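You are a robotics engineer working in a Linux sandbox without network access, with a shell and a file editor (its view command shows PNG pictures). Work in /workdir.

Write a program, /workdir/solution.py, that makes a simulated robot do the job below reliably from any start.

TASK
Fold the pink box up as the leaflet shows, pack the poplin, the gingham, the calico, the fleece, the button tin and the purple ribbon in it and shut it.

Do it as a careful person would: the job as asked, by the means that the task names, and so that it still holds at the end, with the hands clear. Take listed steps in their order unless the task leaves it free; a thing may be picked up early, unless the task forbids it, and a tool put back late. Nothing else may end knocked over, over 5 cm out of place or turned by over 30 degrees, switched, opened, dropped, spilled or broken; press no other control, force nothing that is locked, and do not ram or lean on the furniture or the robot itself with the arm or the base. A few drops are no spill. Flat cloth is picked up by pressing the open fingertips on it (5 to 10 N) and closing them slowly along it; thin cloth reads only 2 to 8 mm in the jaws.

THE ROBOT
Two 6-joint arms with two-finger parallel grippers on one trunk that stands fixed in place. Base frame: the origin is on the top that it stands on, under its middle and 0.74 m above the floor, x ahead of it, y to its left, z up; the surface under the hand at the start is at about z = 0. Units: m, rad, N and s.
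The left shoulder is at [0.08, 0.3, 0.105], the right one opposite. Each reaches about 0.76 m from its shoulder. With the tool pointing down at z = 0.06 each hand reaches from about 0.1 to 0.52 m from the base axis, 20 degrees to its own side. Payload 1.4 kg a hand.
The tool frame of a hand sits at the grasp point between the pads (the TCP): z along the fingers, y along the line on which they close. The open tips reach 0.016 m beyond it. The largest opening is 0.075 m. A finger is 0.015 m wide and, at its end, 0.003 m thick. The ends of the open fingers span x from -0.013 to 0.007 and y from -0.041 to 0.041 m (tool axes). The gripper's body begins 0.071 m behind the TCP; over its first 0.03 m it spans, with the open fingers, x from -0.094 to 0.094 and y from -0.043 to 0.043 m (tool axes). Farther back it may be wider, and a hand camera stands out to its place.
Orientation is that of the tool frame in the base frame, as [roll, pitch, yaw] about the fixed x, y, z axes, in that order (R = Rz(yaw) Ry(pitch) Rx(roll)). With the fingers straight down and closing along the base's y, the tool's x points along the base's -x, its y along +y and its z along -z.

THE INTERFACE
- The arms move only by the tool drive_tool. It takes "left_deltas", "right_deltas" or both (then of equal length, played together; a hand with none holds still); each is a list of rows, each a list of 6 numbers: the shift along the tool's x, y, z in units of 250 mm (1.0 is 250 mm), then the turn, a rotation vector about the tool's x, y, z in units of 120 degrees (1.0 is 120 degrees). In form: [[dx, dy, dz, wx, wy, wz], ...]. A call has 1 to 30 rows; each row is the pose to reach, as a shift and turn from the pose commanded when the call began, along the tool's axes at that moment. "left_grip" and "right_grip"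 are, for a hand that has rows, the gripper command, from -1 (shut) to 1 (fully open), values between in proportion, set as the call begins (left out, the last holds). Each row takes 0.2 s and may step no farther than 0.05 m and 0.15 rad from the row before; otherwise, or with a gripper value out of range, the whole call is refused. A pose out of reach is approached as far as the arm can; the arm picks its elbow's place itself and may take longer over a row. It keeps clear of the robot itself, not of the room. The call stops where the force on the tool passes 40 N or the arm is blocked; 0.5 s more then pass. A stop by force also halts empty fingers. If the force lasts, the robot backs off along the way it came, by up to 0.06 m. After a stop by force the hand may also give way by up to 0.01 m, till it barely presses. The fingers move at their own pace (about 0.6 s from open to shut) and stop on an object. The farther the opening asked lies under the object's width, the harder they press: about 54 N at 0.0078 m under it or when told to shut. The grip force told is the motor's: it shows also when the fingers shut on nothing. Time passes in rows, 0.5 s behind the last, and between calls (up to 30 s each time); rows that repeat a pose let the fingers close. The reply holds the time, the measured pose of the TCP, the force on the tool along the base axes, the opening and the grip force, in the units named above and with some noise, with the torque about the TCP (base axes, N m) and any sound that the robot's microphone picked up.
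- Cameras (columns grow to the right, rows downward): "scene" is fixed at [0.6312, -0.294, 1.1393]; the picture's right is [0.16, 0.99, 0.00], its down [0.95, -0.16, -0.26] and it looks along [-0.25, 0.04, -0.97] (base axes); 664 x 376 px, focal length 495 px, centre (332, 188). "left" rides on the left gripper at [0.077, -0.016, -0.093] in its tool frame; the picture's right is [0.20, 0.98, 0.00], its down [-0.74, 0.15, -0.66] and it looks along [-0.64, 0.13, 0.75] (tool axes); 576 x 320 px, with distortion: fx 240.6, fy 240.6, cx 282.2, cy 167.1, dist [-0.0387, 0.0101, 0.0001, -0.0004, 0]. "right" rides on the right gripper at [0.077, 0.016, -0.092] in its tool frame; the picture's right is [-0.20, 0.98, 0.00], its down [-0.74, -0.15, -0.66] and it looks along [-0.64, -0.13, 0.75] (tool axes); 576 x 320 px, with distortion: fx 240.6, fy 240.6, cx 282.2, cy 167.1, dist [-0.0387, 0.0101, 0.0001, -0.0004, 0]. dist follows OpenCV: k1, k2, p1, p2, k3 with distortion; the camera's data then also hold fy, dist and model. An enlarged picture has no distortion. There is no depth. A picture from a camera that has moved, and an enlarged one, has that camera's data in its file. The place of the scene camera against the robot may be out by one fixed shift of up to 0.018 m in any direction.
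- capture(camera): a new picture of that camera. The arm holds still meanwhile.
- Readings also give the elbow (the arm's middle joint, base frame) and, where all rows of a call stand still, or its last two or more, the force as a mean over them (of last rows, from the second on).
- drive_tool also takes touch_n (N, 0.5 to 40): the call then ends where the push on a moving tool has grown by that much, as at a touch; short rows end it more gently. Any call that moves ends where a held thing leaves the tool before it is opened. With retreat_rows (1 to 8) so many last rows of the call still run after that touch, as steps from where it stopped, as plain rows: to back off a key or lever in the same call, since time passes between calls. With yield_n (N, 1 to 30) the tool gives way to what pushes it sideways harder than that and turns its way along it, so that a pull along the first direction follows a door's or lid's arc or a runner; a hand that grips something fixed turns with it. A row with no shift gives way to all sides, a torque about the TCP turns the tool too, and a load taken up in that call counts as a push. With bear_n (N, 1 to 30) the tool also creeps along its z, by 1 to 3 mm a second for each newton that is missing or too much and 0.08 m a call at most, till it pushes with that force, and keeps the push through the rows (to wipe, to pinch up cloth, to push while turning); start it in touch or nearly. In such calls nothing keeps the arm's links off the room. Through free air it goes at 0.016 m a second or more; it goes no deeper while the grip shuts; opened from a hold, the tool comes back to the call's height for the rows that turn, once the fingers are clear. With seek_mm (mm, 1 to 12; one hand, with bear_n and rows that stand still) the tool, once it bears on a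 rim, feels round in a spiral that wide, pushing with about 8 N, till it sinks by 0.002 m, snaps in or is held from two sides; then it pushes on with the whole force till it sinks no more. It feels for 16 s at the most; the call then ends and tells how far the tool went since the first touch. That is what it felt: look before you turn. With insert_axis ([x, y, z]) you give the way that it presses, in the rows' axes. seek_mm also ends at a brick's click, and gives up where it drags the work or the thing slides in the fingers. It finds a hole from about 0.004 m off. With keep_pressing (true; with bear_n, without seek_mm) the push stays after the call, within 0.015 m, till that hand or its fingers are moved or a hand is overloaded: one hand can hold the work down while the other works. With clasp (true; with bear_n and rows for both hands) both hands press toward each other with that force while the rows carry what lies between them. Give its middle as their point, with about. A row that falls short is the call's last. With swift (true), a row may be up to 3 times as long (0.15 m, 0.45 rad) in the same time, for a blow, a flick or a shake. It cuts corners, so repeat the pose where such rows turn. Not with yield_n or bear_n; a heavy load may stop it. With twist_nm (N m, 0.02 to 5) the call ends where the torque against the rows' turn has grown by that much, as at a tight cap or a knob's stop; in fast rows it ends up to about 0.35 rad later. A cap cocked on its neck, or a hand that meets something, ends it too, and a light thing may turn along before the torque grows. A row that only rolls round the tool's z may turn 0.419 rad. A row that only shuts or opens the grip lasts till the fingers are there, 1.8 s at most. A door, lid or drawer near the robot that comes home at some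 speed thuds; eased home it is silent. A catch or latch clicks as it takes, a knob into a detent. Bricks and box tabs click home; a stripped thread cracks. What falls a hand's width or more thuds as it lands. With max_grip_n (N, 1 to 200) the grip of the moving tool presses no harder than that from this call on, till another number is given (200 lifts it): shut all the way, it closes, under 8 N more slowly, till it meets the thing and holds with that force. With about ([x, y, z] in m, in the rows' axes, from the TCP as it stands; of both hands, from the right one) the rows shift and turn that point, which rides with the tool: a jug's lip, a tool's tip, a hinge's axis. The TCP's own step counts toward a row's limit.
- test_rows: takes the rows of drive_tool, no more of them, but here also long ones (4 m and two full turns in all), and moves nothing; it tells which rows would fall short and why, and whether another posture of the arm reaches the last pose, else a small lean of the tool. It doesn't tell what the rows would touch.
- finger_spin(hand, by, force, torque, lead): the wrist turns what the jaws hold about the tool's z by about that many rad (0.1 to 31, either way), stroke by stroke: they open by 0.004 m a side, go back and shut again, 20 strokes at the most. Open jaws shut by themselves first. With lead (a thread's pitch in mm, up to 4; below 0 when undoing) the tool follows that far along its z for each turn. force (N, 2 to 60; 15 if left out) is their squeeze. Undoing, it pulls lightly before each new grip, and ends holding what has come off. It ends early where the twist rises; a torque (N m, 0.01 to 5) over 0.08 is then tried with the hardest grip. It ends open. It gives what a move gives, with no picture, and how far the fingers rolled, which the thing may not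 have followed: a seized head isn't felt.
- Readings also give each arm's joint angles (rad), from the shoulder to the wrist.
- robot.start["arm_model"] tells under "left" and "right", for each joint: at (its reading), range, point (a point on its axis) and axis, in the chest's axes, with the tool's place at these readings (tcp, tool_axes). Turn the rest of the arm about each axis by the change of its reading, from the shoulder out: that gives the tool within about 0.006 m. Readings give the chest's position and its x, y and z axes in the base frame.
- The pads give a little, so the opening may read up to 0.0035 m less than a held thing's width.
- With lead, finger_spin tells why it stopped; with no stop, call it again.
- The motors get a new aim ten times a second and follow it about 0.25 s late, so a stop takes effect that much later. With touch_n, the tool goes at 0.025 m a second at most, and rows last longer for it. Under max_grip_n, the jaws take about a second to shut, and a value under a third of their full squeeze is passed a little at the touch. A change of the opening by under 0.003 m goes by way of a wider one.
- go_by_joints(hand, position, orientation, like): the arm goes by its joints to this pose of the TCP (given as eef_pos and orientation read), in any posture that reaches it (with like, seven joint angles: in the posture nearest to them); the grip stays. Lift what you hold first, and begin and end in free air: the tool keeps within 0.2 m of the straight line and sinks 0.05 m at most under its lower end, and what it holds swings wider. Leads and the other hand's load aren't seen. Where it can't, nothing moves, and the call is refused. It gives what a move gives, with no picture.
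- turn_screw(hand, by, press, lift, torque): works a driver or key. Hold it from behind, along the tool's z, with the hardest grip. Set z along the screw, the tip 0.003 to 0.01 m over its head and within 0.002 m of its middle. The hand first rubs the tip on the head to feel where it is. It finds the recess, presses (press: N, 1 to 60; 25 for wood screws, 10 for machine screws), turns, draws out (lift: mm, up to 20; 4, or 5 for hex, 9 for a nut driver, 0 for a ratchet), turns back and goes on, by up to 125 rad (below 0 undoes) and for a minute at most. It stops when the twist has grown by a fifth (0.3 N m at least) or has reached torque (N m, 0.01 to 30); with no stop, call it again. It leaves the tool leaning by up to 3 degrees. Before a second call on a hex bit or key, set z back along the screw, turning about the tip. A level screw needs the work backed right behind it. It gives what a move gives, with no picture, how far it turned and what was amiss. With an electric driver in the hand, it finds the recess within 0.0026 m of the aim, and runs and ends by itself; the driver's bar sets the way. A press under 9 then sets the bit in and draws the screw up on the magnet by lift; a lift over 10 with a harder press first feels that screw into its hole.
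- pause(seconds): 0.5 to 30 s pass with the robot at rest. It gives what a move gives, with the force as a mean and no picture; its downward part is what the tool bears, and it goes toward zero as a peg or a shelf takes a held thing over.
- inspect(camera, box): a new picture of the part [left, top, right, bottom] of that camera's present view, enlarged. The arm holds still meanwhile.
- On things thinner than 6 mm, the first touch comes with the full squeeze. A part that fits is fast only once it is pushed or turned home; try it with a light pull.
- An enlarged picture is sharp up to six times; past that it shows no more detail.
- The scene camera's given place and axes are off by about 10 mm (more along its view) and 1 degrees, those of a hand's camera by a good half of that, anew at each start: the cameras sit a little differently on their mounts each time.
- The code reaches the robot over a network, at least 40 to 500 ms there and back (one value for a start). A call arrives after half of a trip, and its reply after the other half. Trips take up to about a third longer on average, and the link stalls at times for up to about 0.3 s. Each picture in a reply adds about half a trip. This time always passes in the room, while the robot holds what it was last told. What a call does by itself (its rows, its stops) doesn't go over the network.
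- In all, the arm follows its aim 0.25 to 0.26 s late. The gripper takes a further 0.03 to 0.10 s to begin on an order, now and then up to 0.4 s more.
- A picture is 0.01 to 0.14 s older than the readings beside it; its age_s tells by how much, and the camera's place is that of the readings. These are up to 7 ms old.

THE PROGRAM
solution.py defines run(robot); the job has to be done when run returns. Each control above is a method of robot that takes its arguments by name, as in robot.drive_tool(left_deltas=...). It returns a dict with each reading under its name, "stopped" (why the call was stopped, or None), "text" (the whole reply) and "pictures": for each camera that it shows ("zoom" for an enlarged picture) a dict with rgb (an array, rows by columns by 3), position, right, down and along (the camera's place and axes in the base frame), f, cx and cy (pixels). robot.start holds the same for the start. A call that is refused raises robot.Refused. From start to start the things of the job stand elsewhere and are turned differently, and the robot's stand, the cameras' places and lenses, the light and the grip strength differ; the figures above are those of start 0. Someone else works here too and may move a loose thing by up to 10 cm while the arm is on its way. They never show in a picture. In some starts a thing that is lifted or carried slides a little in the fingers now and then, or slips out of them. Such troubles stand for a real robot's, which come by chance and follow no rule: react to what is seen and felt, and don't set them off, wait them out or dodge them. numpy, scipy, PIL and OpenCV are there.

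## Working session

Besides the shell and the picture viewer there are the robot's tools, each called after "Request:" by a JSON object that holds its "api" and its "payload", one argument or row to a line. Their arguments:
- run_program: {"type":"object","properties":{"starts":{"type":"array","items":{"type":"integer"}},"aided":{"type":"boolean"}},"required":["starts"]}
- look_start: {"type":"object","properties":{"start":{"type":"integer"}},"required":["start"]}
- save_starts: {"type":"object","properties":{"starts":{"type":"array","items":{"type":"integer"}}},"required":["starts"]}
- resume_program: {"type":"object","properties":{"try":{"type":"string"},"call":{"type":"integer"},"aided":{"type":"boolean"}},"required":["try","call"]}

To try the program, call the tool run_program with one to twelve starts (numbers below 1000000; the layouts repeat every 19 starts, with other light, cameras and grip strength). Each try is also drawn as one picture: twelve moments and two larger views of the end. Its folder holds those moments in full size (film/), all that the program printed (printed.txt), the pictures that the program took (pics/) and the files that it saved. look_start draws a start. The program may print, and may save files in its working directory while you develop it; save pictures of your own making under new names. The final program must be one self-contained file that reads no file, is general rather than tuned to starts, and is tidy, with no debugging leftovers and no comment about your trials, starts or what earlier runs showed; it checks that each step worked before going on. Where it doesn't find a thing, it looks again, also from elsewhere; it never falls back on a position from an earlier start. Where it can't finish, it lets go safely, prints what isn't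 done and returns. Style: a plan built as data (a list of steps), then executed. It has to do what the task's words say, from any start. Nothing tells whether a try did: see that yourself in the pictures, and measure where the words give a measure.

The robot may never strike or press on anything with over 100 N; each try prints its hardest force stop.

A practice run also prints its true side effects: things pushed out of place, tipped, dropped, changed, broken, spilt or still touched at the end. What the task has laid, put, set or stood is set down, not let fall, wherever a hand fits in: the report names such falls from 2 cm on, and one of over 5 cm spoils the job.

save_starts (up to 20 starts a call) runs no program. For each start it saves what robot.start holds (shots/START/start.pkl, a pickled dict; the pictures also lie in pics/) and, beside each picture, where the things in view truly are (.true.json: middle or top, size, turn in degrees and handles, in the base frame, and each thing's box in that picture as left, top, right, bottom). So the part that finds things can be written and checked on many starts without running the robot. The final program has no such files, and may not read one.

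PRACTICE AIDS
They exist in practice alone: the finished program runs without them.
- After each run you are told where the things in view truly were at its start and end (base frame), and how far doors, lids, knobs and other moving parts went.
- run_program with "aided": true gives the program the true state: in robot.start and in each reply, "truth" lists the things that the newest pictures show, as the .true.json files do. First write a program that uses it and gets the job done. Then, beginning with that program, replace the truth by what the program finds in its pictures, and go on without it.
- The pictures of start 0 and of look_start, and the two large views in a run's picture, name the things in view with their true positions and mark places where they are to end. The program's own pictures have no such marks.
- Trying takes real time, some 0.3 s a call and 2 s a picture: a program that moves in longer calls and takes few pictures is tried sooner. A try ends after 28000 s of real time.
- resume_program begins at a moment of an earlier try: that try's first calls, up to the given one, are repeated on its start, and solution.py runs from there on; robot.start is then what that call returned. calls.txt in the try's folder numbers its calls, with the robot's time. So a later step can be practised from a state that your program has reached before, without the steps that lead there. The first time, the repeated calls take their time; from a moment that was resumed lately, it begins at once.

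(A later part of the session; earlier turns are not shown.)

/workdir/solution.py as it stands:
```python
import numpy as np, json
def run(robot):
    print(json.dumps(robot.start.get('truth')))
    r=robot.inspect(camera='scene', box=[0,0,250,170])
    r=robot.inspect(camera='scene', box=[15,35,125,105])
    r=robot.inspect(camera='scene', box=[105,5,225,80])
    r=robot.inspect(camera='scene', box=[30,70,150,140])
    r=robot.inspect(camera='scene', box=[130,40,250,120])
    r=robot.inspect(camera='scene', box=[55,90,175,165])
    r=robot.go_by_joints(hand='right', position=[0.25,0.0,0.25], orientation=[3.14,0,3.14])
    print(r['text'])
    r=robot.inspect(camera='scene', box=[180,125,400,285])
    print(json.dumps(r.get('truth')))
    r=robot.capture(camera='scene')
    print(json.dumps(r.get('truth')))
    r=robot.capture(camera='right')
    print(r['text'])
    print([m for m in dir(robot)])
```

Request:
{"api": "run_program", "payload": {
  "starts": [0],
  "aided": true
}}

```text
start 0: the program crashed; ended at 5 s after 7 calls; force stops 0; side effects: none; picture: runs/002_start0/film.png
truly, at the start (base frame, m): pink box middle [0.357, -0.29, 0.002], turned -179.0 degrees; poplin middle [0.311, 0.153, 0.016], turned -5.0 degrees; pink box inside top [0.357, -0.292, 0.003], turned -179.0 degrees; gingham middle [0.421, 0.137, 0.016], turned -10.0 degrees; calico middle [0.3, 0.076, 0.016], turned -11.0 degrees; fleece middle [0.411, 0.06, 0.016], turned -6.0 degrees; button tin middle [0.296, -0.003, 0.017], turned -8.0 degrees; purple ribbon middle [0.395, -0.016, 0.017], turned -8.0 degrees; pink box left side middle [0.479, -0.289, 0.002], turned to 0.0 degrees (shut 90.0, open 0.0); pink box back wall middle [0.358, -0.382, 0.002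], turned to -0.0 degrees (shut 90.0, open 0.0); pink box front wall middle [0.356, -0.199, 0.002], turned to -0.0 degrees (shut 90.0, open 0.0); pink box left back ear middle [0.479, -0.379, 0.002], turned to 0.0 degrees (shut 90.0, open 0.0); pink box left front ear middle [0.477, -0.197, 0.002], turned to 0.0 degrees (shut 90.0, open 0.0); pink box wall top middle [0.356, -0.176, 0.002], turned to -0.0 degrees (shut 90.0, open 0.0); pink box inner wall middle [0.356, -0.154, 0.002], turned to 0.0 degrees (shut 90.0, open 0.0); pink box right side middle [0.236, -0.292, 0.002], turned to 0.0 degrees (shut 90.0, open 0.0)
truly, at the end (base frame, m): pink box middle [0.357, -0.29, 0.002], turned -179.0 degrees; poplin middle [0.311, 0.153, 0.016], turned -5.0 degrees; pink box inside top [0.357, -0.292, 0.003], turned -179.0 degrees; gingham middle [0.421, 0.137, 0.016], turned -10.0 degrees; calico middle [0.3, 0.076, 0.016], turned -11.0 degrees; fleece middle [0.411, 0.06, 0.016], turned -6.0 degrees; button tin middle [0.296, -0.003, 0.017], turned -8.0 degrees; purple ribbon middle [0.395, -0.016, 0.017], turned -8.0 degrees; pink box left side middle [0.479, -0.289, 0.002], turned to 0.0 degrees (shut 90.0, open 0.0); pink box back wall middle [0.358, -0.382, 0.002], turned to -0.0 degrees (shut 90.0, open 0.0); pink box front wall middle [0.356, -0.199, 0.002], turned to -0.0 degrees (shut 90.0, open 0.0); pink box left back ear middle [0.479, -0.379, 0.002], turned to 0.0 degrees (shut 90.0, open 0.0); pink box left front ear middle [0.477, -0.197, 0.002], turned to 0.0 degrees (shut 90.0, open 0.0); pink box wall top middle [0.356, -0.176, 0.002], turned to -0.0 degrees (shut 90.0, open 0.0); pink box inner wall middle [0.356, -0.154, 0.002], turned to 0.0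 degrees (shut 90.0, open 0.0); pink box right side middle [0.236, -0.292, 0.002], turned to 0.0 degrees (shut 90.0, open 0.0)
truly, parts that move: pink box left side turns from 90 (shut) to 0 (open) degrees: 0 at the start, 0 to 0 on the way, 0 at the end; pink box back wall turns from 90 (shut) to 0 (open) degrees: -0 at the start, -0 to -0 on the way, -0 at the end; pink box front wall turns from 90 (shut) to 0 (open) degrees: -0 at the start, -0 to -0 on the way, -0 at the end; pink box left back ear turns from 90 (shut) to 0 (open) degrees: 0 at the start, 0 to 0 on the way, 0 at the end; pink box left front ear turns from 90 (shut) to 0 (open) degrees: 0 at the start, 0 to 0 on the way, 0 at the end; pink box wall top turns from 90 (shut) to 0 (open) degrees: -0 at the start, -0 to -0 on the way, -0 at the end; pink box inner wall turns from 90 (shut) to 0 (open) degrees: 0 at the start, 0 to 0 on the way, 0 at the end; pink box right side turns from 90 (shut) to 0 (open) degrees: 0 at the start, 0 to 0 on the way, 0 at the end
08, 0.024]}, {"name": "button tin", "centre": [0.296, -0.003, 0.017], "size": [0.044, 0.044, 0.017], "yaw": -8.0, "tilt": 0, "foot_top_z": [0.008, 0.025]}, {"name": "purple ribbon", "centre": [0.395, -0.016, 0.017], "size": [0.044, 0.044, 0.017], "yaw": -8.0, "tilt": 0, "foot_top_z": [0.008, 0.025]}, {"name": "pink box left side", "centre": [0.479, -0.289, 0.002], "moves": "turns", "axis": [0.01, -1.0, 0.0], "pivot": [0.459, -0.289, 0.002], "now": 0.0, "shut_open": [90.0, 0.0]}, {"name": "pink box back wall", "centre": [0.358, -0.382, 0.002], "moves": "turns", "axis": [-1.0, -0.01, 0.0], "pivot": [0.358, -0.362, 0.002], "now": -0.0, "shut_open": [90.0, 0.0]}, {"name": "pink box front wall", "centre": [0.356, -0.199, 0.002], "moves": "turns",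 "axis": [1.0, 0.01, 0.0], "pivot": [0.357, -0.219, 0.002], "now": -0.0, "shut_open": [90.0, 0.0]}, {"name": "pink box left back ear", "centre": [0.479, -0.379, 0.002], "handles": [[0.471, -0.396, 0.002]], "moves": "turns", "axis": [-1.0, -0.01, 0.0], "pivot": [0.48, -0.357, 0.002], "now": 0.0, "shut_open": [90.0, 0.0]}, {"name": "pink box left front ear", "centre": [0.477, -0.197, 0.002], "handles": [[0.469, -0.178, 0.002]], "moves": "turns", "axis": [1.0, 0.01, 0.0], "pivot": [0.478, -0.221, 0.002], "now": 0.0, "shut_open": [90.0, 0.0]}, {"name": "pink box wall top", "centre": [0.356, -0.176, 0.002], "moves": "turns", "axis": [1.0, 0.01, 0.0], "pivot": [0.356, -0.18, 0.002], "now": -0.0, "shut_open": [90.0, 0.0]}, {"name": "pink box inner wall", "centre": [0.356, -0.154, 0.002], "handles": [[0.356, -0.143, 0.002]], "moves": "turns", "axis": [1.0, 0.01, 0.0], "pivot": [0.356, -0.173, 0.002], "now": 0.0, "shut_open": [90.0, 0.0]}, {"name": "pink box right side", "centre": [0.236, -0.292, 0.002], "moves": "turns", "axis": [-0.01, 1.0, 0.0], "pivot": [0.256, -0.291, 0.002], "now": 0.0, "shut_open": [90.0, 0.0]}]
Traceback (most recent call last):
  File "solution.py", line 10, in run
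    r=robot.go_by_joints(hand='right', position=[0.25,0.0,0.25], orientation=[3.14,0,3.14])
Refused: it found no way there; nothing moved
```

```bash
cd /workdir; ls -R runs/002_start0; cat runs/002_start0/calls.txt; cat runs/002_start0/pics/*zoom*.json; python3 -c "
from PIL import Image
import glob
for f in sorted(glob.glob('runs/002_start0/pics/*.png')): print(f, Image.open(f).size)"
```

```text
runs/002_start0:
calls.txt
film
film.png
pics
printed.txt
solution.py

runs/002_start0/film:
00_0s.png
01_0s.png
02_0s.png
03_0s.png
04_0s.png
05_0s.png
06_5s.png
07_5s.png
08_5s.png
09_5s.png
10_5s.png
11_5s.png

runs/002_start0/pics:
000_left.json
000_left.png
000_right.json
000_right.png
000_scene.json
000_scene.png
001_zoom.json
001_zoom.png
002_zoom.json
002_zoom.png
003_zoom.json
003_zoom.png
004_zoom.json
004_zoom.png
005_zoom.json
005_zoom.png
006_zoom.json
006_zoom.png
1 0.2 s inspect
2 0.9 s inspect
3 1.6 s inspect
4 2.2 s inspect
5 2.9 s inspect
6 3.6 s inspect
{"position": [0.6312, -0.294, 1.1393], "right": [0.1606, 0.987, 0.0], "down": [0.9542, -0.1552, -0.2556], "along": [-0.2523, 0.041, -0.9668], "f": 1094.6, "cx": 734.3, "cy": 415.8, "age_s": 0.096}{"position": [0.6312, -0.294, 1.1393], "right": [0.1606, 0.987, 0.0], "down": [0.9542, -0.1552, -0.2556], "along": [-0.2523, 0.041, -0.9668], "f": 2658.3, "cx": 1739.3, "cy": 821.8, "age_s": 0.091}{"position": [0.6312, -0.294, 1.1393], "right": [0.1606, 0.987, 0.0], "down": [0.9542, -0.1552, -0.2556], "along": [-0.2523, 0.041, -0.9668], "f": 2481.1, "cx": 1169.2, "cy": 917.4, "age_s": 0.116}{"position": [0.6312, -0.294, 1.1393], "right": [0.1606, 0.987, 0.0], "down": [0.9542, -0.1552, -0.2556], "along": [-0.2523, 0.041, -0.9668], "f": 2658.3, "cx": 1631.9, "cy": 633.8, "age_s": 0.101}{"position": [0.6312, -0.294, 1.1393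], "right": [0.1606, 0.987, 0.0], "down": [0.9542, -0.1552, -0.2556], "along": [-0.2523, 0.041, -0.9668], "f": 2326.0, "cx": 999.4, "cy": 695.6, "age_s": 0.06}{"position": [0.6312, -0.294, 1.1393], "right": [0.1606, 0.987, 0.0], "down": [0.9542, -0.1552, -0.2556], "along": [-0.2523, 0.041, -0.9668], "f": 2481.1, "cx": 1419.9, "cy": 491.3, "age_s": 0.075}runs/002_start0/pics/000_left.png (576, 320)
runs/002_start0/pics/000_right.png (576, 320)
runs/002_start0/pics/000_scene.png (664, 376)
runs/002_start0/pics/001_zoom.png (664, 376)
runs/002_start0/pics/002_zoom.png (664, 376)
runs/002_start0/pics/003_zoom.png (664, 376)
runs/002_start0/pics/004_zoom.png (664, 376)
runs/002_start0/pics/005_zoom.png (664, 376)
runs/002_start0/pics/006_zoom.png (664, 376)
```

View /workdir/runs/002_start0/film.png

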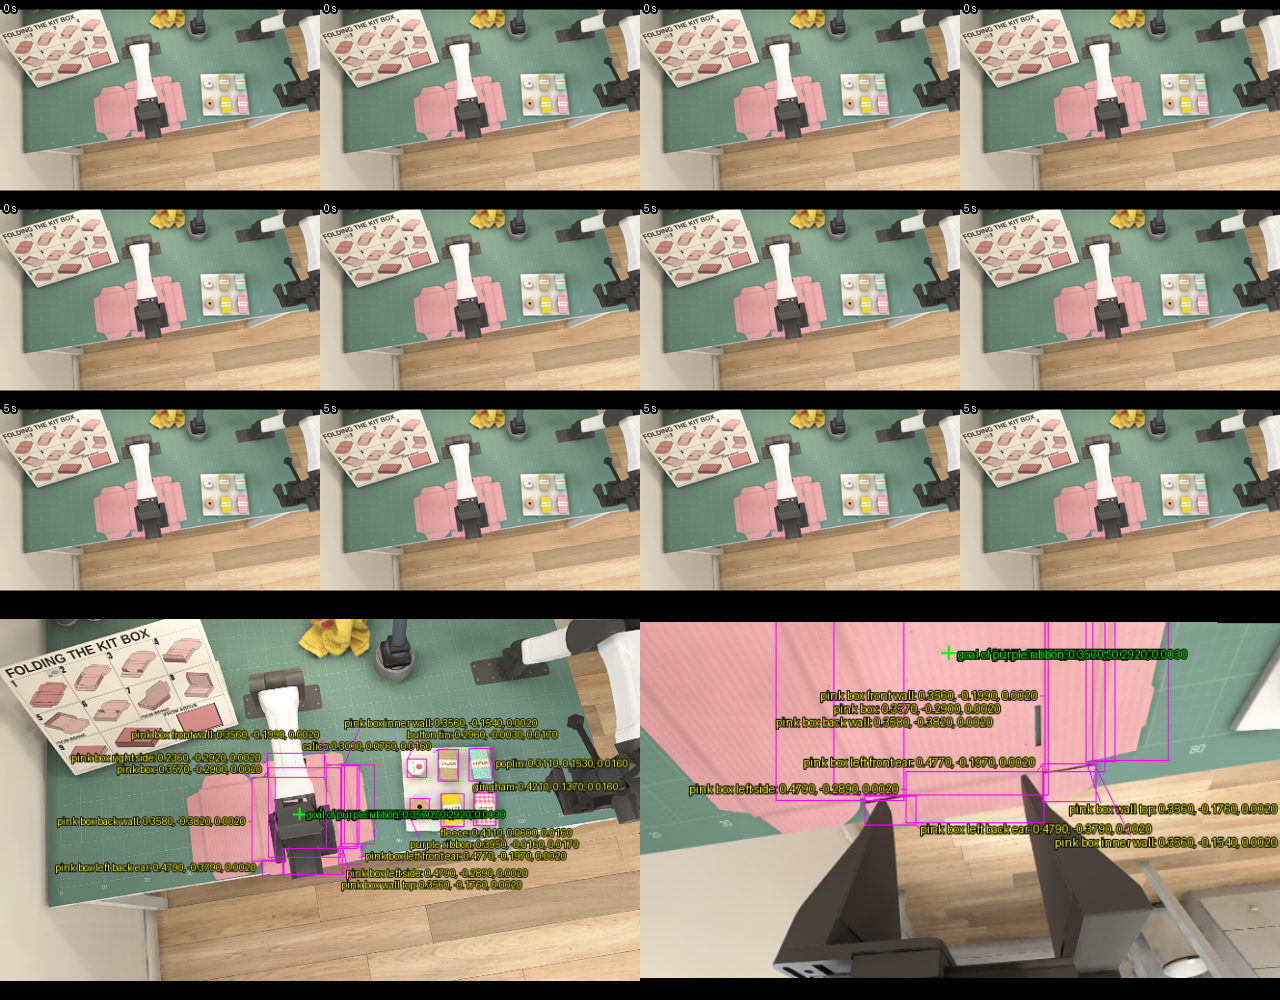

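```bash
cd /workdir; python3 -c "
from PIL import Image
W=Image.new('RGB',(664*2,376*3))
for j in range(6): W.paste(Image.open(f'runs/002_start0/pics/00{j+1}_zoom.png'),((j%2)*664,(j//2)*376))
W.save('pics/leaf.png')"
```

```text
(no output)
```

View /workdir/pics/leaf.png

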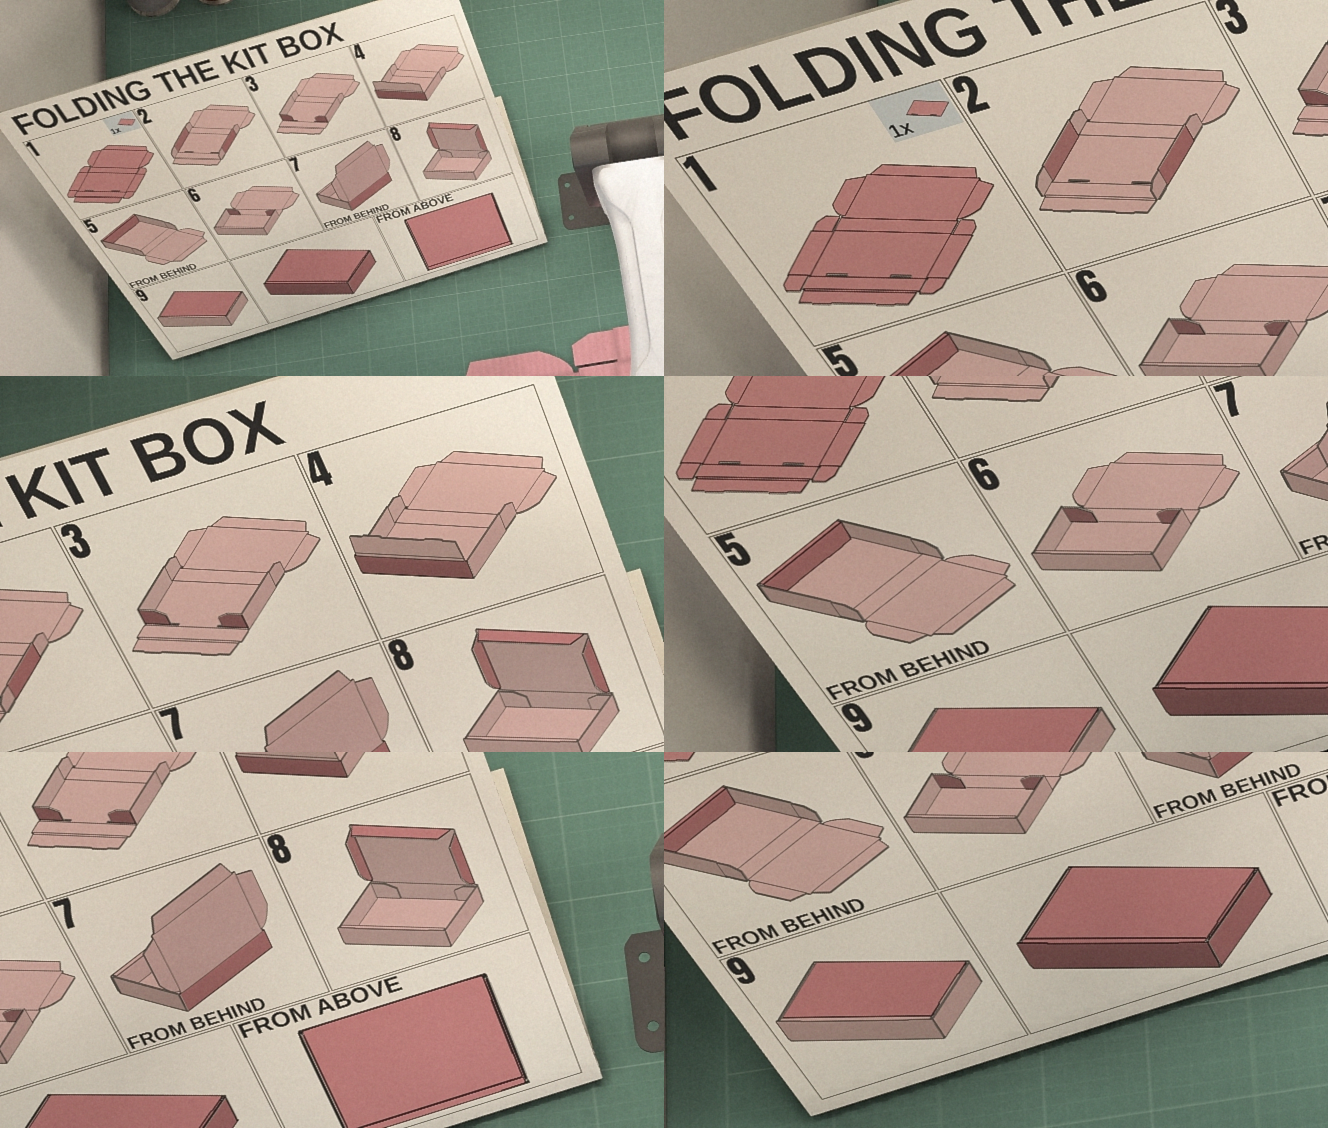

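```bash
cd /workdir; python3 -c "
import json, numpy as np
acc={}
for i in range(19):
    d={}
    for c in ['scene','left','right']:
        for t in json.load(open(f'shots/{i}/pics/000_{c}.true.json'))['things']: d[t['name']]=t
    b=d['pink box']; c=np.array(b['centre']); a=np.radians(b['yaw'])
    R=np.array([[np.cos(a),-np.sin(a),0],[np.sin(a),np.cos(a),0],[0,0,1]])
    if 'goods board' in d: print(i,d['goods board'])
    for n,t in d.items():
        if 'pivot' in t:
            h=t.get('handles',[t['centre']])[0]
            acc.setdefault(n,[]).append(np.r_[R.T@(t['centre']-c),R.T@(t['pivot']-c),R.T@t['axis'],R.T@(h-c),t['shut_open'],t['now']])
np.set_printoptions(precision=4,suppress=True,linewidth=200)
for n,v in acc.items(): print(n,len(v),np.mean(v,0))
"; pip list 2>/dev/null; which gcc g++ cc clang; python3 --version
```

```text
4 {'name': 'goods board', 'centre': [0.317, 0.116, 0.004], 'size': [0.21, 0.22, 0.008], 'yaw': 81.0, 'tilt': 0, 'foot_top_z': [0.0, 0.008]}
6 {'name': 'goods board', 'centre': [0.296, 0.131, 0.004], 'size': [0.21, 0.22, 0.008], 'yaw': 37.0, 'tilt': 0, 'foot_top_z': [0.0, 0.008]}
7 {'name': 'goods board', 'centre': [0.295, 0.134, 0.004], 'size': [0.21, 0.22, 0.008], 'yaw': -30.0, 'tilt': 0, 'foot_top_z': [0.0, 0.008]}
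8 {'name': 'goods board', 'centre': [0.324, 0.151, 0.004], 'size': [0.21, 0.22, 0.008], 'yaw': 110.0, 'tilt': 0, 'foot_top_z': [0.0, 0.008]}
14 {'name': 'goods board', 'centre': [0.324, 0.177, 0.004], 'size': [0.21, 0.22, 0.008], 'yaw': -127.0, 'tilt': 0, 'foot_top_z': [0.0, 0.008]}
16 {'name': 'goods board', 'centre': [0.338, 0.105, 0.004], 'size': [0.21, 0.22, 0.008], 'yaw': 155.0, 'tilt': 0, 'foot_top_z': [0.0, 0.008]}
18 {'name': 'goods board', 'centre': [0.289, 0.078, 0.004], 'size': [0.21, 0.22, 0.008], 'yaw': 95.0, 'tilt': 0, 'foot_top_z': [0.0, 0.008]}
pink box left side 19 [-0.1212  0.0002  0.     -0.1015  0.0002  0.      0.0004  1.0003  0.     -0.1212  0.0002  0.     90.      0.      0.    ]
pink box back wall 17 [ 0.0002  0.0913  0.      0.0002  0.0718  0.      1.0003 -0.0004  0.      0.0002  0.0913  0.     90.      0.      0.    ]
pink box front wall 18 [-0.0002 -0.0913  0.     -0.0001 -0.0716  0.     -1.0005  0.0001  0.     -0.0002 -0.0913  0.     90.      0.      0.    ]
pink box left back ear 14 [-0.1208  0.0905  0.     -0.1217  0.0683  0.      1.0009 -0.0001  0.     -0.1128  0.1067  0.     90.      0.      0.    ]
pink box left front ear 18 [-0.121  -0.0922  0.     -0.1218 -0.068   0.     -1.0004  0.0005  0.     -0.1129 -0.1104  0.     90.      0.      0.    ]
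pink box wall top 18 [-0.0002 -0.1142  0.     -0.0002 -0.1106  0.     -1.0005  0.0001  0.     -0.0002 -0.1142  0.     90.      0.      0.    ]
pink box inner wall 14 [-0.0002 -0.1364  0.     -0.0002 -0.1172  0.     -1.0007  0.0008  0.     -0.0003 -0.1476  0.     90.      0.      0.    ]
pink box right side 13 [ 0.1211 -0.      0.      0.1015  0.      0.     -0.0002 -1.0005  0.      0.1211 -0.      0.     90.      0.      0.    ]
pink box right front ear 13 [ 0.1208 -0.0926  0.      0.1217 -0.0683  0.     -1.0007  0.0003  0.      0.1167 -0.1107  0.     90.      0.      0.    ]
pink box lid 4 [ 0.0004  0.1769  0.      0.0006  0.1103  0.      0.9983 -0.0014  0.      0.0004  0.1769  0.     90.      0.      0.    ]
pink box left lid wing 5 [-0.1116  0.1795  0.     -0.0968  0.1772  0.     -0.0006  0.9992  0.     -0.1199  0.1881  0.     90.      0.      0.    ]
pink box lid flap 1 [ 0.001   0.2585  0.      0.0006  0.2434  0.      0.9961 -0.0059  0.      0.0011  0.2666  0.     90.      0.      0.    ]
pink box right back ear 1 [ 0.1212  0.0902  0.      0.1226  0.0672  0.      0.9961 -0.0059  0.      0.1176  0.1059  0.     90.      0.      0.    ]
Python 3.13.15which: no gcc in (/usr/local/sbin:/usr/local/bin:/usr/sbin:/usr/bin:/sbin:/bin)
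which: no g++ in (/usr/local/sbin:/usr/local/bin:/usr/sbin:/usr/bin:/sbin:/bin)
which: no cc in (/usr/local/sbin:/usr/local/bin:/usr/sbin:/usr/bin:/sbin:/bin)
which: no clang in (/usr/local/sbin:/usr/local/bin:/usr/sbin:/usr/bin:/sbin:/bin)
```

```bash
mkdir -p /workdir/dev; cd /workdir; cat > dev/lib0.py <<'EOF'
import numpy as np, json, pickle, os
from scipy.spatial.transform import Rotation as Rot
np.set_printoptions(precision=4, suppress=True, linewidth=200)
D=np.pi/180
def Rx(a): c,s=np.cos(a),np.sin(a); return np.array([[1,0,0],[0,c,-s],[0,s,c]])
def Ry(a): c,s=np.cos(a),np.sin(a); return np.array([[c,0,s],[0,1,0],[-s,0,c]])
def Rz(a): c,s=np.cos(a),np.sin(a); return np.array([[c,-s,0],[s,c,0],[0,0,1]])
def V(*a): return np.array(a,float)
def unit(v): v=np.asarray(v,float); return v/np.linalg.norm(v)
FOOT={'left':V(0.06,0.3,0.1049),'right':V(0.06,-0.3,0.1049)}
TOOL=V(0.044,0,0.1663)
LO=V(-2.583,-1.536,0.035,-1.536,-1.536,-2.059); HI=V(2.583,2.059,3.054,1.536,1.536,2.059)
def canon(hand,q):
    s=1 if hand=='right' else -1
    return V(s*q[0],q[1],q[3],q[4],s*(q[5]-np.pi/2),s*q[6])
def fk(hand,q,full=False):
    A=Rz(q[0]); sh=FOOT[hand]+A@V(0.02,0,0)
    el=sh+A@Ry(q[1])@V(0,0,0.264)
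    wr=el+A@Ry(q[1]+q[2])@V(-0.06,0,0.245)
    B=A@Ry(q[1]+q[2]+q[3]); p5=wr+B@V(0,0,0.074)
    R=B@Rx(q[4])@Rz(q[5])
    if full: return sh,el,wr,p5,p5+R@TOOL,R
    return p5+R@TOOL,R
def ik(hand,p,R):
    p5=p-R@TOOL-FOOT[hand]
    q1=np.arctan2(p5[1],p5[0]); M=Rz(-q1)@R
    a=-np.arcsin(np.clip(M[1,2],-1,1)); s=np.arctan2(M[0,2],M[2,2]); q6=np.arctan2(M[1,0],M[1,1])
    if s<-0.5: s+=2*np.pi
    r=np.hypot(p5[0],p5[1])-0.02-0.074*np.sin(s); z=p5[2]-0.074*np.cos(s)
    L1,L2=0.264,np.hypot(0.06,0.245); d=np.hypot(r,z)
    c=(d*d-L1*L1-L2*L2)/(2*L1*L2)
    if abs(c)>1: return None
    e=np.arccos(c); q2=np.arctan2(r,z)-np.arctan2(L2*np.sin(e),L1+L2*np.cos(e)); q3=e+np.arctan2(0.06,0.245)
    return V(q1,q2,q3,s-q2-q3,a,q6)
def margin(hand,p,R):
    q=ik(hand,p,R)
    if q is None: return -9
    return min(np.min(q-LO),np.min(HI-q),q[2]-0.45)
DOWN=np.diag([-1.,1,-1])
def pose_of(r,h): return V(*r[h+'_eef_pos']),Rot.from_euler('xyz',r[h+'_orientation']).as_matrix()
def rv(R): return Rot.from_matrix(R).as_rotvec()
def rm(v): return Rot.from_rotvec(v).as_matrix()
class Bot:
    def __init__(s,robot):
        s.robot=robot; s.r=robot.start
        s.cmd={h:pose_of(s.r,h) for h in FOOT}
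    def pose(s,h): return pose_of(s.r,h)
    def move(s,paths,step=0.04,turn=0.14,grip={},hold=0,**kw):
        n=max(len(v) for v in paths.values())
        cur=dict(s.cmd); rows={h:[] for h in paths}
        for i in range(n):
            k=1
            for h,v in paths.items():
                p,R=v[min(i,len(v)-1)]
                k=max(k,int(np.ceil(np.linalg.norm(p-cur[h][0])/step)),int(np.ceil(np.linalg.norm(rv(cur[h][1].T@R))/turn)))
            for h,v in paths.items():
                p,R=v[min(i,len(v)-1)]; p0,R0=cur[h]; w=rv(R0.T@R)
                rows[h]+=[(p0+(p-p0)*j/k,R0@rm(w*j/k)) for j in range(1,k+1)]
                cur[h]=(np.array(p),R)
        for h in rows: rows[h]+=[rows[h][-1]]*hold
        N=len(next(iter(rows.values())))
        for a in range(0,N,30):
            args=dict(kw)
            for h in rows:
                p0,R0=s.cmd[h]
                args[h+'_deltas']=[[float(x) for x in np.r_[R0.T@(p-p0)/0.25,rv(R0.T@R)/(120*D)]] for p,R in rows[h][a:a+30]]
                if h in grip: args[h+'_grip']=float(grip[h])
            s.r=s.robot.drive_tool(**args)
            for h in rows: s.cmd[h]=rows[h][a:a+30][-1]
            if s.r['stopped']:
                print('STOPPED',s.r['stopped'])
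                for h in rows: s.cmd[h]=s.pose(h)
                break
        return s.r
    def show(s,h,tag=''):
        p,R=s.pose(h); pc,Rc=s.cmd[h]
        print(tag,h,'t',s.r['clock'],'p',p,'err mm',np.round((p-pc)*1e3,1),'deg',np.round(rv(R@Rc.T)/D,1),'F',s.r[h+'_force'],'gap',s.r[h+'_finger_gap'])
EOF
cat > dev/e1.py <<'EOF'
def run(robot):
    print(os.getcwd(), os.path.exists('/workdir/dev'))
    b=Bot(robot)
    for h in FOOT:
        q=canon(h,b.r[h+'_joint angles']); print(fk(h,q)[0],b.pose(h)[0],q,ik(h,*b.pose(h)))
    r=b.move({h:[b.cmd[h]] for h in FOOT},hold=2); print(r['text'], r.keys(), r['pictures'].keys())
    b.show('left');b.show('right')
    for dz in (0.05,-0.05):
        b.move({h:[(b.cmd[h][0]+V(0,0,dz),b.cmd[h][1])] for h in FOOT},hold=2)
        b.show('left');b.show('right')
    R=Rz(80*D)@Ry(-20*D)@DOWN
    print(margin('right',V(0.16,0.0,0.15),R))
    r=b.move({'right':[(V(0.33,-0.1,0.16),Rz(40*D)@Ry(-20*D)@DOWN),(V(0.2,0.02,0.15),Rz(66*D)@Ry(-20*D)@DOWN)]}); b.show('right'); print(r['text'])
    r=robot.inspect(camera='scene', box=[180,125,400,285])
    for bx in ([185,140,305,210],[185,205,305,280],[280,130,400,200],[280,195,400,270]):
        r=robot.inspect(camera='scene', box=bx)
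    # gripper shots
    for R,g in ((Rz(40*D)@Ry(-90*D)@DOWN,1),(Rz(40*D)@Ry(-90*D)@DOWN,-1),(Rz(40*D)@Ry(-90*D)@DOWN@Rz(90*D),-1),(Rz(40*D)@Ry(-90*D)@DOWN@Rz(90*D),1)):
        p=V(0.5,0.05,0.3); print(margin('right',p,R))
        b.move({'right':[(p,R)]},grip={'right':g},hold=3); b.show('right')
        c=robot.start['pictures']['scene']
        for q,w in ((p-R[:,2]*0.1,110),(p-R[:,2]*0.03,45)):
            d=q-c['position']; u=c['cx']+c['f']*(d@c['right'])/(d@c['along']); v=c['cy']+c['f']*(d@c['down'])/(d@c['along'])
            robot.inspect(camera='scene',box=[int(max(0,u-w)),int(max(0,v-w)),int(min(663,u+w)),int(min(375,v+w))])
        robot.capture(camera='right')
EOF
cat dev/lib0.py dev/e1.py > solution.py
```

```text
(no output)
```

Request:
{"api": "run_program", "payload": {
  "starts": [0],
  "aided": true
}}

```text
start 0: the program ran to its end; ended at 31 s after 25 calls; force stops 0; side effects: none; picture: runs/003_start0/film.png
truly, at the start (base frame, m): pink box middle [0.357, -0.29, 0.002], turned -179.0 degrees; poplin middle [0.311, 0.153, 0.016], turned -5.0 degrees; pink box inside top [0.357, -0.292, 0.003], turned -179.0 degrees; gingham middle [0.421, 0.137, 0.016], turned -10.0 degrees; calico middle [0.3, 0.076, 0.016], turned -11.0 degrees; fleece middle [0.411, 0.06, 0.016], turned -6.0 degrees; button tin middle [0.296, -0.003, 0.017], turned -8.0 degrees; purple ribbon middle [0.395, -0.016, 0.017], turned -8.0 degrees; pink box left side middle [0.479, -0.289, 0.002], turned to 0.0 degrees (shut 90.0, open 0.0); pink box back wall middle [0.358, -0.382, 0.002], turned to -0.0 degrees (shut 90.0, open 0.0); pink box front wall middle [0.356, -0.199, 0.002], turned to -0.0 degrees (shut 90.0, open 0.0); pink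 box left back ear middle [0.479, -0.379, 0.002], turned to 0.0 degrees (shut 90.0, open 0.0); pink box left front ear middle [0.477, -0.197, 0.002], turned to 0.0 degrees (shut 90.0, open 0.0); pink box wall top middle [0.356, -0.176, 0.002], turned to -0.0 degrees (shut 90.0, open 0.0); pink box inner wall middle [0.356, -0.154, 0.002], turned to 0.0 degrees (shut 90.0, open 0.0); pink box right side middle [0.236, -0.292, 0.002], turned to 0.0 degrees (shut 90.0, open 0.0)
truly, at the end (base frame, m): pink box middle [0.357, -0.29, 0.002], turned -179.0 degrees; poplin middle [0.311, 0.153, 0.016], turned -5.0 degrees; pink box inside top [0.357, -0.292, 0.003], turned -179.0 degrees; gingham middle [0.421, 0.137, 0.016], turned -10.0 degrees; calico middle [0.3, 0.076, 0.016], turned -11.0 degrees; fleece middle [0.411, 0.06, 0.016], turned -6.0 degrees; purple ribbon middle [0.395, -0.016, 0.017], turned -8.0 degrees; goods board middle [0.356, 0.068, 0.004], turned -8.0 degrees; pink box left front ear middle [0.477, -0.197, 0.002], turned to 0.0 degrees (shut 90.0, open 0.0); pink box inner wall middle [0.356, -0.154, 0.002], turned to 0.0 degrees (shut 90.0, open 0.0); pink box wall top middle [0.356, -0.176, 0.002], turned to -0.0 degrees (shut 90.0, open 0.0); pink box front wall middle [0.356, -0.199, 0.002], turned to -0.0 degrees (shut 90.0, open 0.0); pink box left side middle [0.479, -0.289, 0.002], turned to 0.0 degrees (shut 90.0, open 0.0)
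truly, parts that move: pink box left side turns from 90 (shut) to 0 (open) degrees: 0 at the start, 0 to 0 on the way, 0 at the end; pink box back wall turns from 90 (shut) to 0 (open) degrees: -0 at the start, -0 to -0 on the way, -0 at the end; pink box front wall turns from 90 (shut) to 0 (open) degrees: -0 at the start, -0 to -0 on the way, -0 at the end; pink box left back ear turns from 90 (shut) to 0 (open) degrees: 0 at the start, 0 to 0 on the way, 0 at the end; pink box left front ear turns from 90 (shut) to 0 (open) degrees: 0 at the start, 0 to 0 on the way, 0 at the end; pink box wall top turns from 90 (shut) to 0 (open) degrees: -0 at the start, -0 to -0 on the way, -0 at the end; pink box inner wall turns from 90 (shut) to 0 (open) degrees: 0 at the start, 0 to 0 on the way, 0 at the end; pink box right side turns from 90 (shut) to 0 (open) degrees: 0 at the start, 0 to 0 on the way, 0 at the end
p_force', 'left_joint angles', 'left_elbow', 'right_eef_pos', 'right_orientation', 'right_force', 'right_mean force', 'right_torque', 'right_finger_gap', 'right_grasp_force', 'right_joint angles', 'right_elbow', "left joints allow a turn about the tool's z of", "right joints allow a turn about the tool's z of", 'chest position', 'chest axes', 'truth', 'pictures']) dict_keys([])
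 left t 1.4 p [0.397  0.2969 0.1136] err mm [ 0.  -0.1  0. ] deg [0. 0. 0.] F [0.1, 0.2, 0.3] gap 0.075
 right t 1.4 p [ 0.3985 -0.2969  0.1202] err mm [0.1 0.2 0. ] deg [ 0.  -0.1  0.1] F [0.8, 0.0, -0.3] gap 0.075
 left t 2.7 p [0.396  0.2968 0.1481] err mm [ -1.   -0.2 -15.5] deg [ 0.  -0.3 -0.1] F [0.0, 1.1, -1.1] gap 0.075
 right t 2.7 p [ 0.3975 -0.2967  0.1462] err mm [ -0.9   0.4 -24. ] deg [ 0.  -0.1  0.1] F [-1.5, 0.3, -1.1] gap 0.075
 left t 4.5 p [0.396  0.2967 0.0963] err mm [ -1.   -0.3 -17.3] deg [-0.   0.3 -0. ] F [0.4, -0.6, -0.1] gap 0.075
 right t 4.5 p [ 0.398  -0.2968  0.0938] err mm [ -0.4   0.3 -26.4] deg [-0.   0.2  0. ] F [-0.9, 0.4, -0.7] gap 0.075
0.46289179166085725
 right t 7.6 p [0.1984 0.0186 0.1233] err mm [ -1.6  -1.4 -26.7] deg [-0.2 -0.2  0.1] F [-0.4, -0.4, -1.0] gap 0.075
clock: 7.6
left_eef_pos: [0.396, 0.2968, 0.0963]
left_orientation: [-3.138, -0.031, 3.142]
left_force: [0.6, -0.8, 1.5]
left_torque: [0.0, 0.0, 0.0]
left_finger_gap: 0.075
left_grasp_force: 0.0
left_joint angles: [0.007, 0.45, 0.0, 1.391, 1.332, 1.567, 0.007]
left_elbow: [0.1951, 0.2991, 0.3429]
right_eef_pos: [0.1984, 0.0186, 0.1233]
right_orientation: [-3.137, 0.347, -1.986]
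right_force: [-0.4, -0.4, -1.0]
right_torque: [-0.03, 0.0, 0.05]
right_finger_gap: 0.075
right_grasp_force: 0.0
right_joint angles: [1.164, 0.133, 0.0, 1.689, 0.972, 1.58, 0.009]
right_elbow: [0.0819, -0.2501, 0.367]
right joints allow a turn about the tool's z of: [2.094, -2.094]
chest position: [-0.0, 0.0, 0.1049]
chest axes: [[1.0, 0.0, 0.0], [0.0, 1.0, 0.0], [0.0, 0.0, 1.0]]
1.2164062251646541
 right t 14.6 p [0.4966 0.0482 0.2728] err mm [ -3.4  -1.8 -27.2] deg [-0.3 -0.3 -0.1] F [-0.3, -0.9, -0.2] gap 0.075
1.2164062251646541
 right t 18.8 p [0.4977 0.0478 0.2747] err mm [ -2.3  -2.2 -25.3] deg [ 0.1 -0.4 -0. ] F [0.1, 0.1, 0.7] gap 0.0
0.4882036732051036
 right t 24.8 p [0.4979 0.0508 0.2774] err mm [ -2.1   0.8 -22.6] deg [ 0.1 -0.6  0.1] F [0.6, 0.4, -0.1] gap 0.0
0.4882036732051036
 right t 29.1 p [0.4982 0.0508 0.2775] err mm [ -1.8   0.8 -22.5] deg [ 0.3 -0.6  0.2] F [-0.3, 0.0, 0.8] gap 0.075
```

```bash
cd /workdir; cat > dev/sheet.py <<'EOF'
import sys,glob
from PIL import Image, ImageDraw
out=sys.argv[1]; cols=int(sys.argv[2]); sc=float(sys.argv[3]); fs=sys.argv[4:]
w,h=int(664*sc),int(376*sc)
W=Image.new('RGB',(w*cols,h*((len(fs)+cols-1)//cols)))
for j,f in enumerate(fs):
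    im=Image.open(f).convert('RGB'); k=min(w/im.size[0],h/im.size[1]); im=im.resize((int(im.size[0]*k),int(im.size[1]*k)),Image.LANCZOS)
    d=ImageDraw.Draw(im); t=f.split('/')[-1][:-4]; d.rectangle([0,0,6*len(t)+4,12],fill='black'); d.text((2,0),t,fill='yellow')
    W.paste(im,((j%cols)*w,(j//cols)*h))
W.save(out)
EOF
head -40 runs/003_start0/printed.txt; ls runs/003_start0/pics; cat runs/003_start0/calls.txt | cut -c1-200; python3 dev/sheet.py pics/a.png 2 1 $(ls runs/003_start0/pics/*.png | sed -n 4,8p); python3 dev/sheet.py pics/b.png 3 0.9 $(ls runs/003_start0/pics/*.png | sed -n 9,20p)
```

```text
/workdir/runs/003_start0 True
[0.3965 0.2968 0.1131] [0.397  0.297  0.1136] [-0.007   0.45    1.323   1.395   0.0038 -0.005 ] [-0.0062  0.4506  1.3201  1.3959  0.0038 -0.0068]
[ 0.3987 -0.2968  0.1202] [ 0.3984 -0.2971  0.1202] [ 0.007   0.461   1.279   1.428  -0.0038  0.005 ] [ 0.006   0.4613  1.2788  1.4295 -0.0037  0.0056]
clock: 1.4
left_eef_pos: [0.397, 0.2969, 0.1136]
left_orientation: [-3.138, -0.025, -3.141]
left_force: [0.1, 0.2, 0.3]
left_mean force: [-0.04, 0.18, 0.03]
left_torque: [0.01, -0.02, -0.03]
left_finger_gap: 0.075
left_grasp_force: 0.1
left_joint angles: [0.007, 0.45, 0.0, 1.323, 1.395, 1.567, 0.005]
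left_elbow: [0.195, 0.299, 0.343]
right_eef_pos: [0.3985, -0.2969, 0.1202]
right_orientation: [3.138, -0.026, -3.14]
right_force: [0.8, 0.0, -0.3]
right_mean force: [0.27, 0.02, -0.1]
right_torque: [0.01, 0.03, 0.0]
right_finger_gap: 0.075
right_grasp_force: 0.0
right_joint angles: [0.007, 0.461, 0.0, 1.279, 1.428, 1.567, 0.005]
right_elbow: [0.1968, -0.2989, 0.3418]
left joints allow a turn about the tool's z of: [2.094, -2.094]
right joints allow a turn about the tool's z of: [2.094, -2.094]
chest position: [-0.0, 0.0, 0.1049]
chest axes: [[1.0, 0.0, 0.0], [0.0, 1.0, 0.0], [0.0, 0.0, 1.0]] dict_keys(['stopped', 'text', 'clock', 'left_eef_pos', 'left_orientation', 'left_force', 'left_mean force', 'left_torque', 'left_finger_gap', 'left_grasp_force', 'left_joint angles', 'left_elbow', 'right_eef_pos', 'right_orientation', 'right_force', 'right_mean force', 'right_torque', 'right_finger_gap', 'right_grasp_force', 'right_joint angles', 'right_elbow', "left joints allow a turn about the tool's z of", "right joints allow a turn about the tool's z of", 'chest position', 'chest axes', 'truth', 'pictures']) dict_keys([])
 left t 1.4 p [0.397  0.2969 0.1136] err mm [ 0.  -0.1  0. ] deg [0. 0. 0.] F [0.1, 0.2, 0.3] gap 0.075
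 right t 1.4 p [ 0.3985 -0.2969  0.1202] err mm [0.1 0.2 0. ] deg [ 0.  -0.1  0.1] F [0.8, 0.0, -0.3] gap 0.075
 left t 2.7 p [0.396  0.2968 0.1481] err mm [ -1.   -0.2 -15.5] deg [ 0.  -0.3 -0.1] F [0.0, 1.1, -1.1] gap 0.075
 right t 2.7 p [ 0.3975 -0.2967  0.1462] err mm [ -0.9   0.4 -24. ] deg [ 0.  -0.1  0.1] F [-1.5, 0.3, -1.1] gap 0.075
 left t 4.5 p [0.396  0.2967 0.0963] err mm [ -1.   -0.3 -17.3] deg [-0.   0.3 -0. ] F [0.4, -0.6, -0.1] gap 0.075
 right t 4.5 p [ 0.398  -0.2968  0.0938] err mm [ -0.4   0.3 -26.4] deg [-0.   0.2  0. ] F [-0.9, 0.4, -0.7] gap 0.075
0.46289179166085725
 right t 7.6 p [0.1984 0.0186 0.1233] err mm [ -1.6  -1.4 -26.7] deg [-0.2 -0.2  0.1] F [-0.4, -0.4, -1.0] gap 0.075
clock: 7.6
left_eef_pos: [0.396, 0.2968, 0.0963]
left_orientation: [-3.138, -0.031, 3.142]
left_force: [0.6, -0.8, 1.5]
left_torque: [0.0, 0.0, 0.0]
left_finger_gap: 0.075
000_left.json
000_left.png
000_right.json
000_right.png
000_scene.json
000_scene.png
006_zoom.json
006_zoom.png
007_zoom.json
007_zoom.png
008_zoom.json
008_zoom.png
009_zoom.json
009_zoom.png
010_zoom.json
010_zoom.png
013_zoom.json
013_zoom.png
014_zoom.json
014_zoom.png
015_right.json
015_right.png
017_zoom.json
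017_zoom.png
018_zoom.json
018_zoom.png
020_right.json
020_right.png
022_zoom.json
022_zoom.png
024_zoom.json
024_zoom.png
025_right.json
025_right.png
027_zoom.json
027_zoom.png
028_zoom.json
028_zoom.png
030_right.json
030_right.png
1 1.4 s drive_tool
2 2.7 s drive_tool
3 4.5 s drive_tool
4 7.6 s drive_tool
5 8.2 s inspect
6 8.8 s inspect
7 9.5 s inspect
8 10.2 s inspect
9 10.8 s inspect
10 14.6 s drive_tool
11 15.1 s inspect
12 15.7 s inspect
13 16.4 s capture
14 18.8 s drive_tool
15 19.3 s inspect
16 19.9 s inspect
17 20.7 s capture
18 24.8 s drive_tool
19 25.2 s inspect
20 25.9 s inspect
21 26.5 s capture
22 29.1 s drive_tool
23 29.6 s inspect
24 30.3 s inspect
25 31.0 s capture
```

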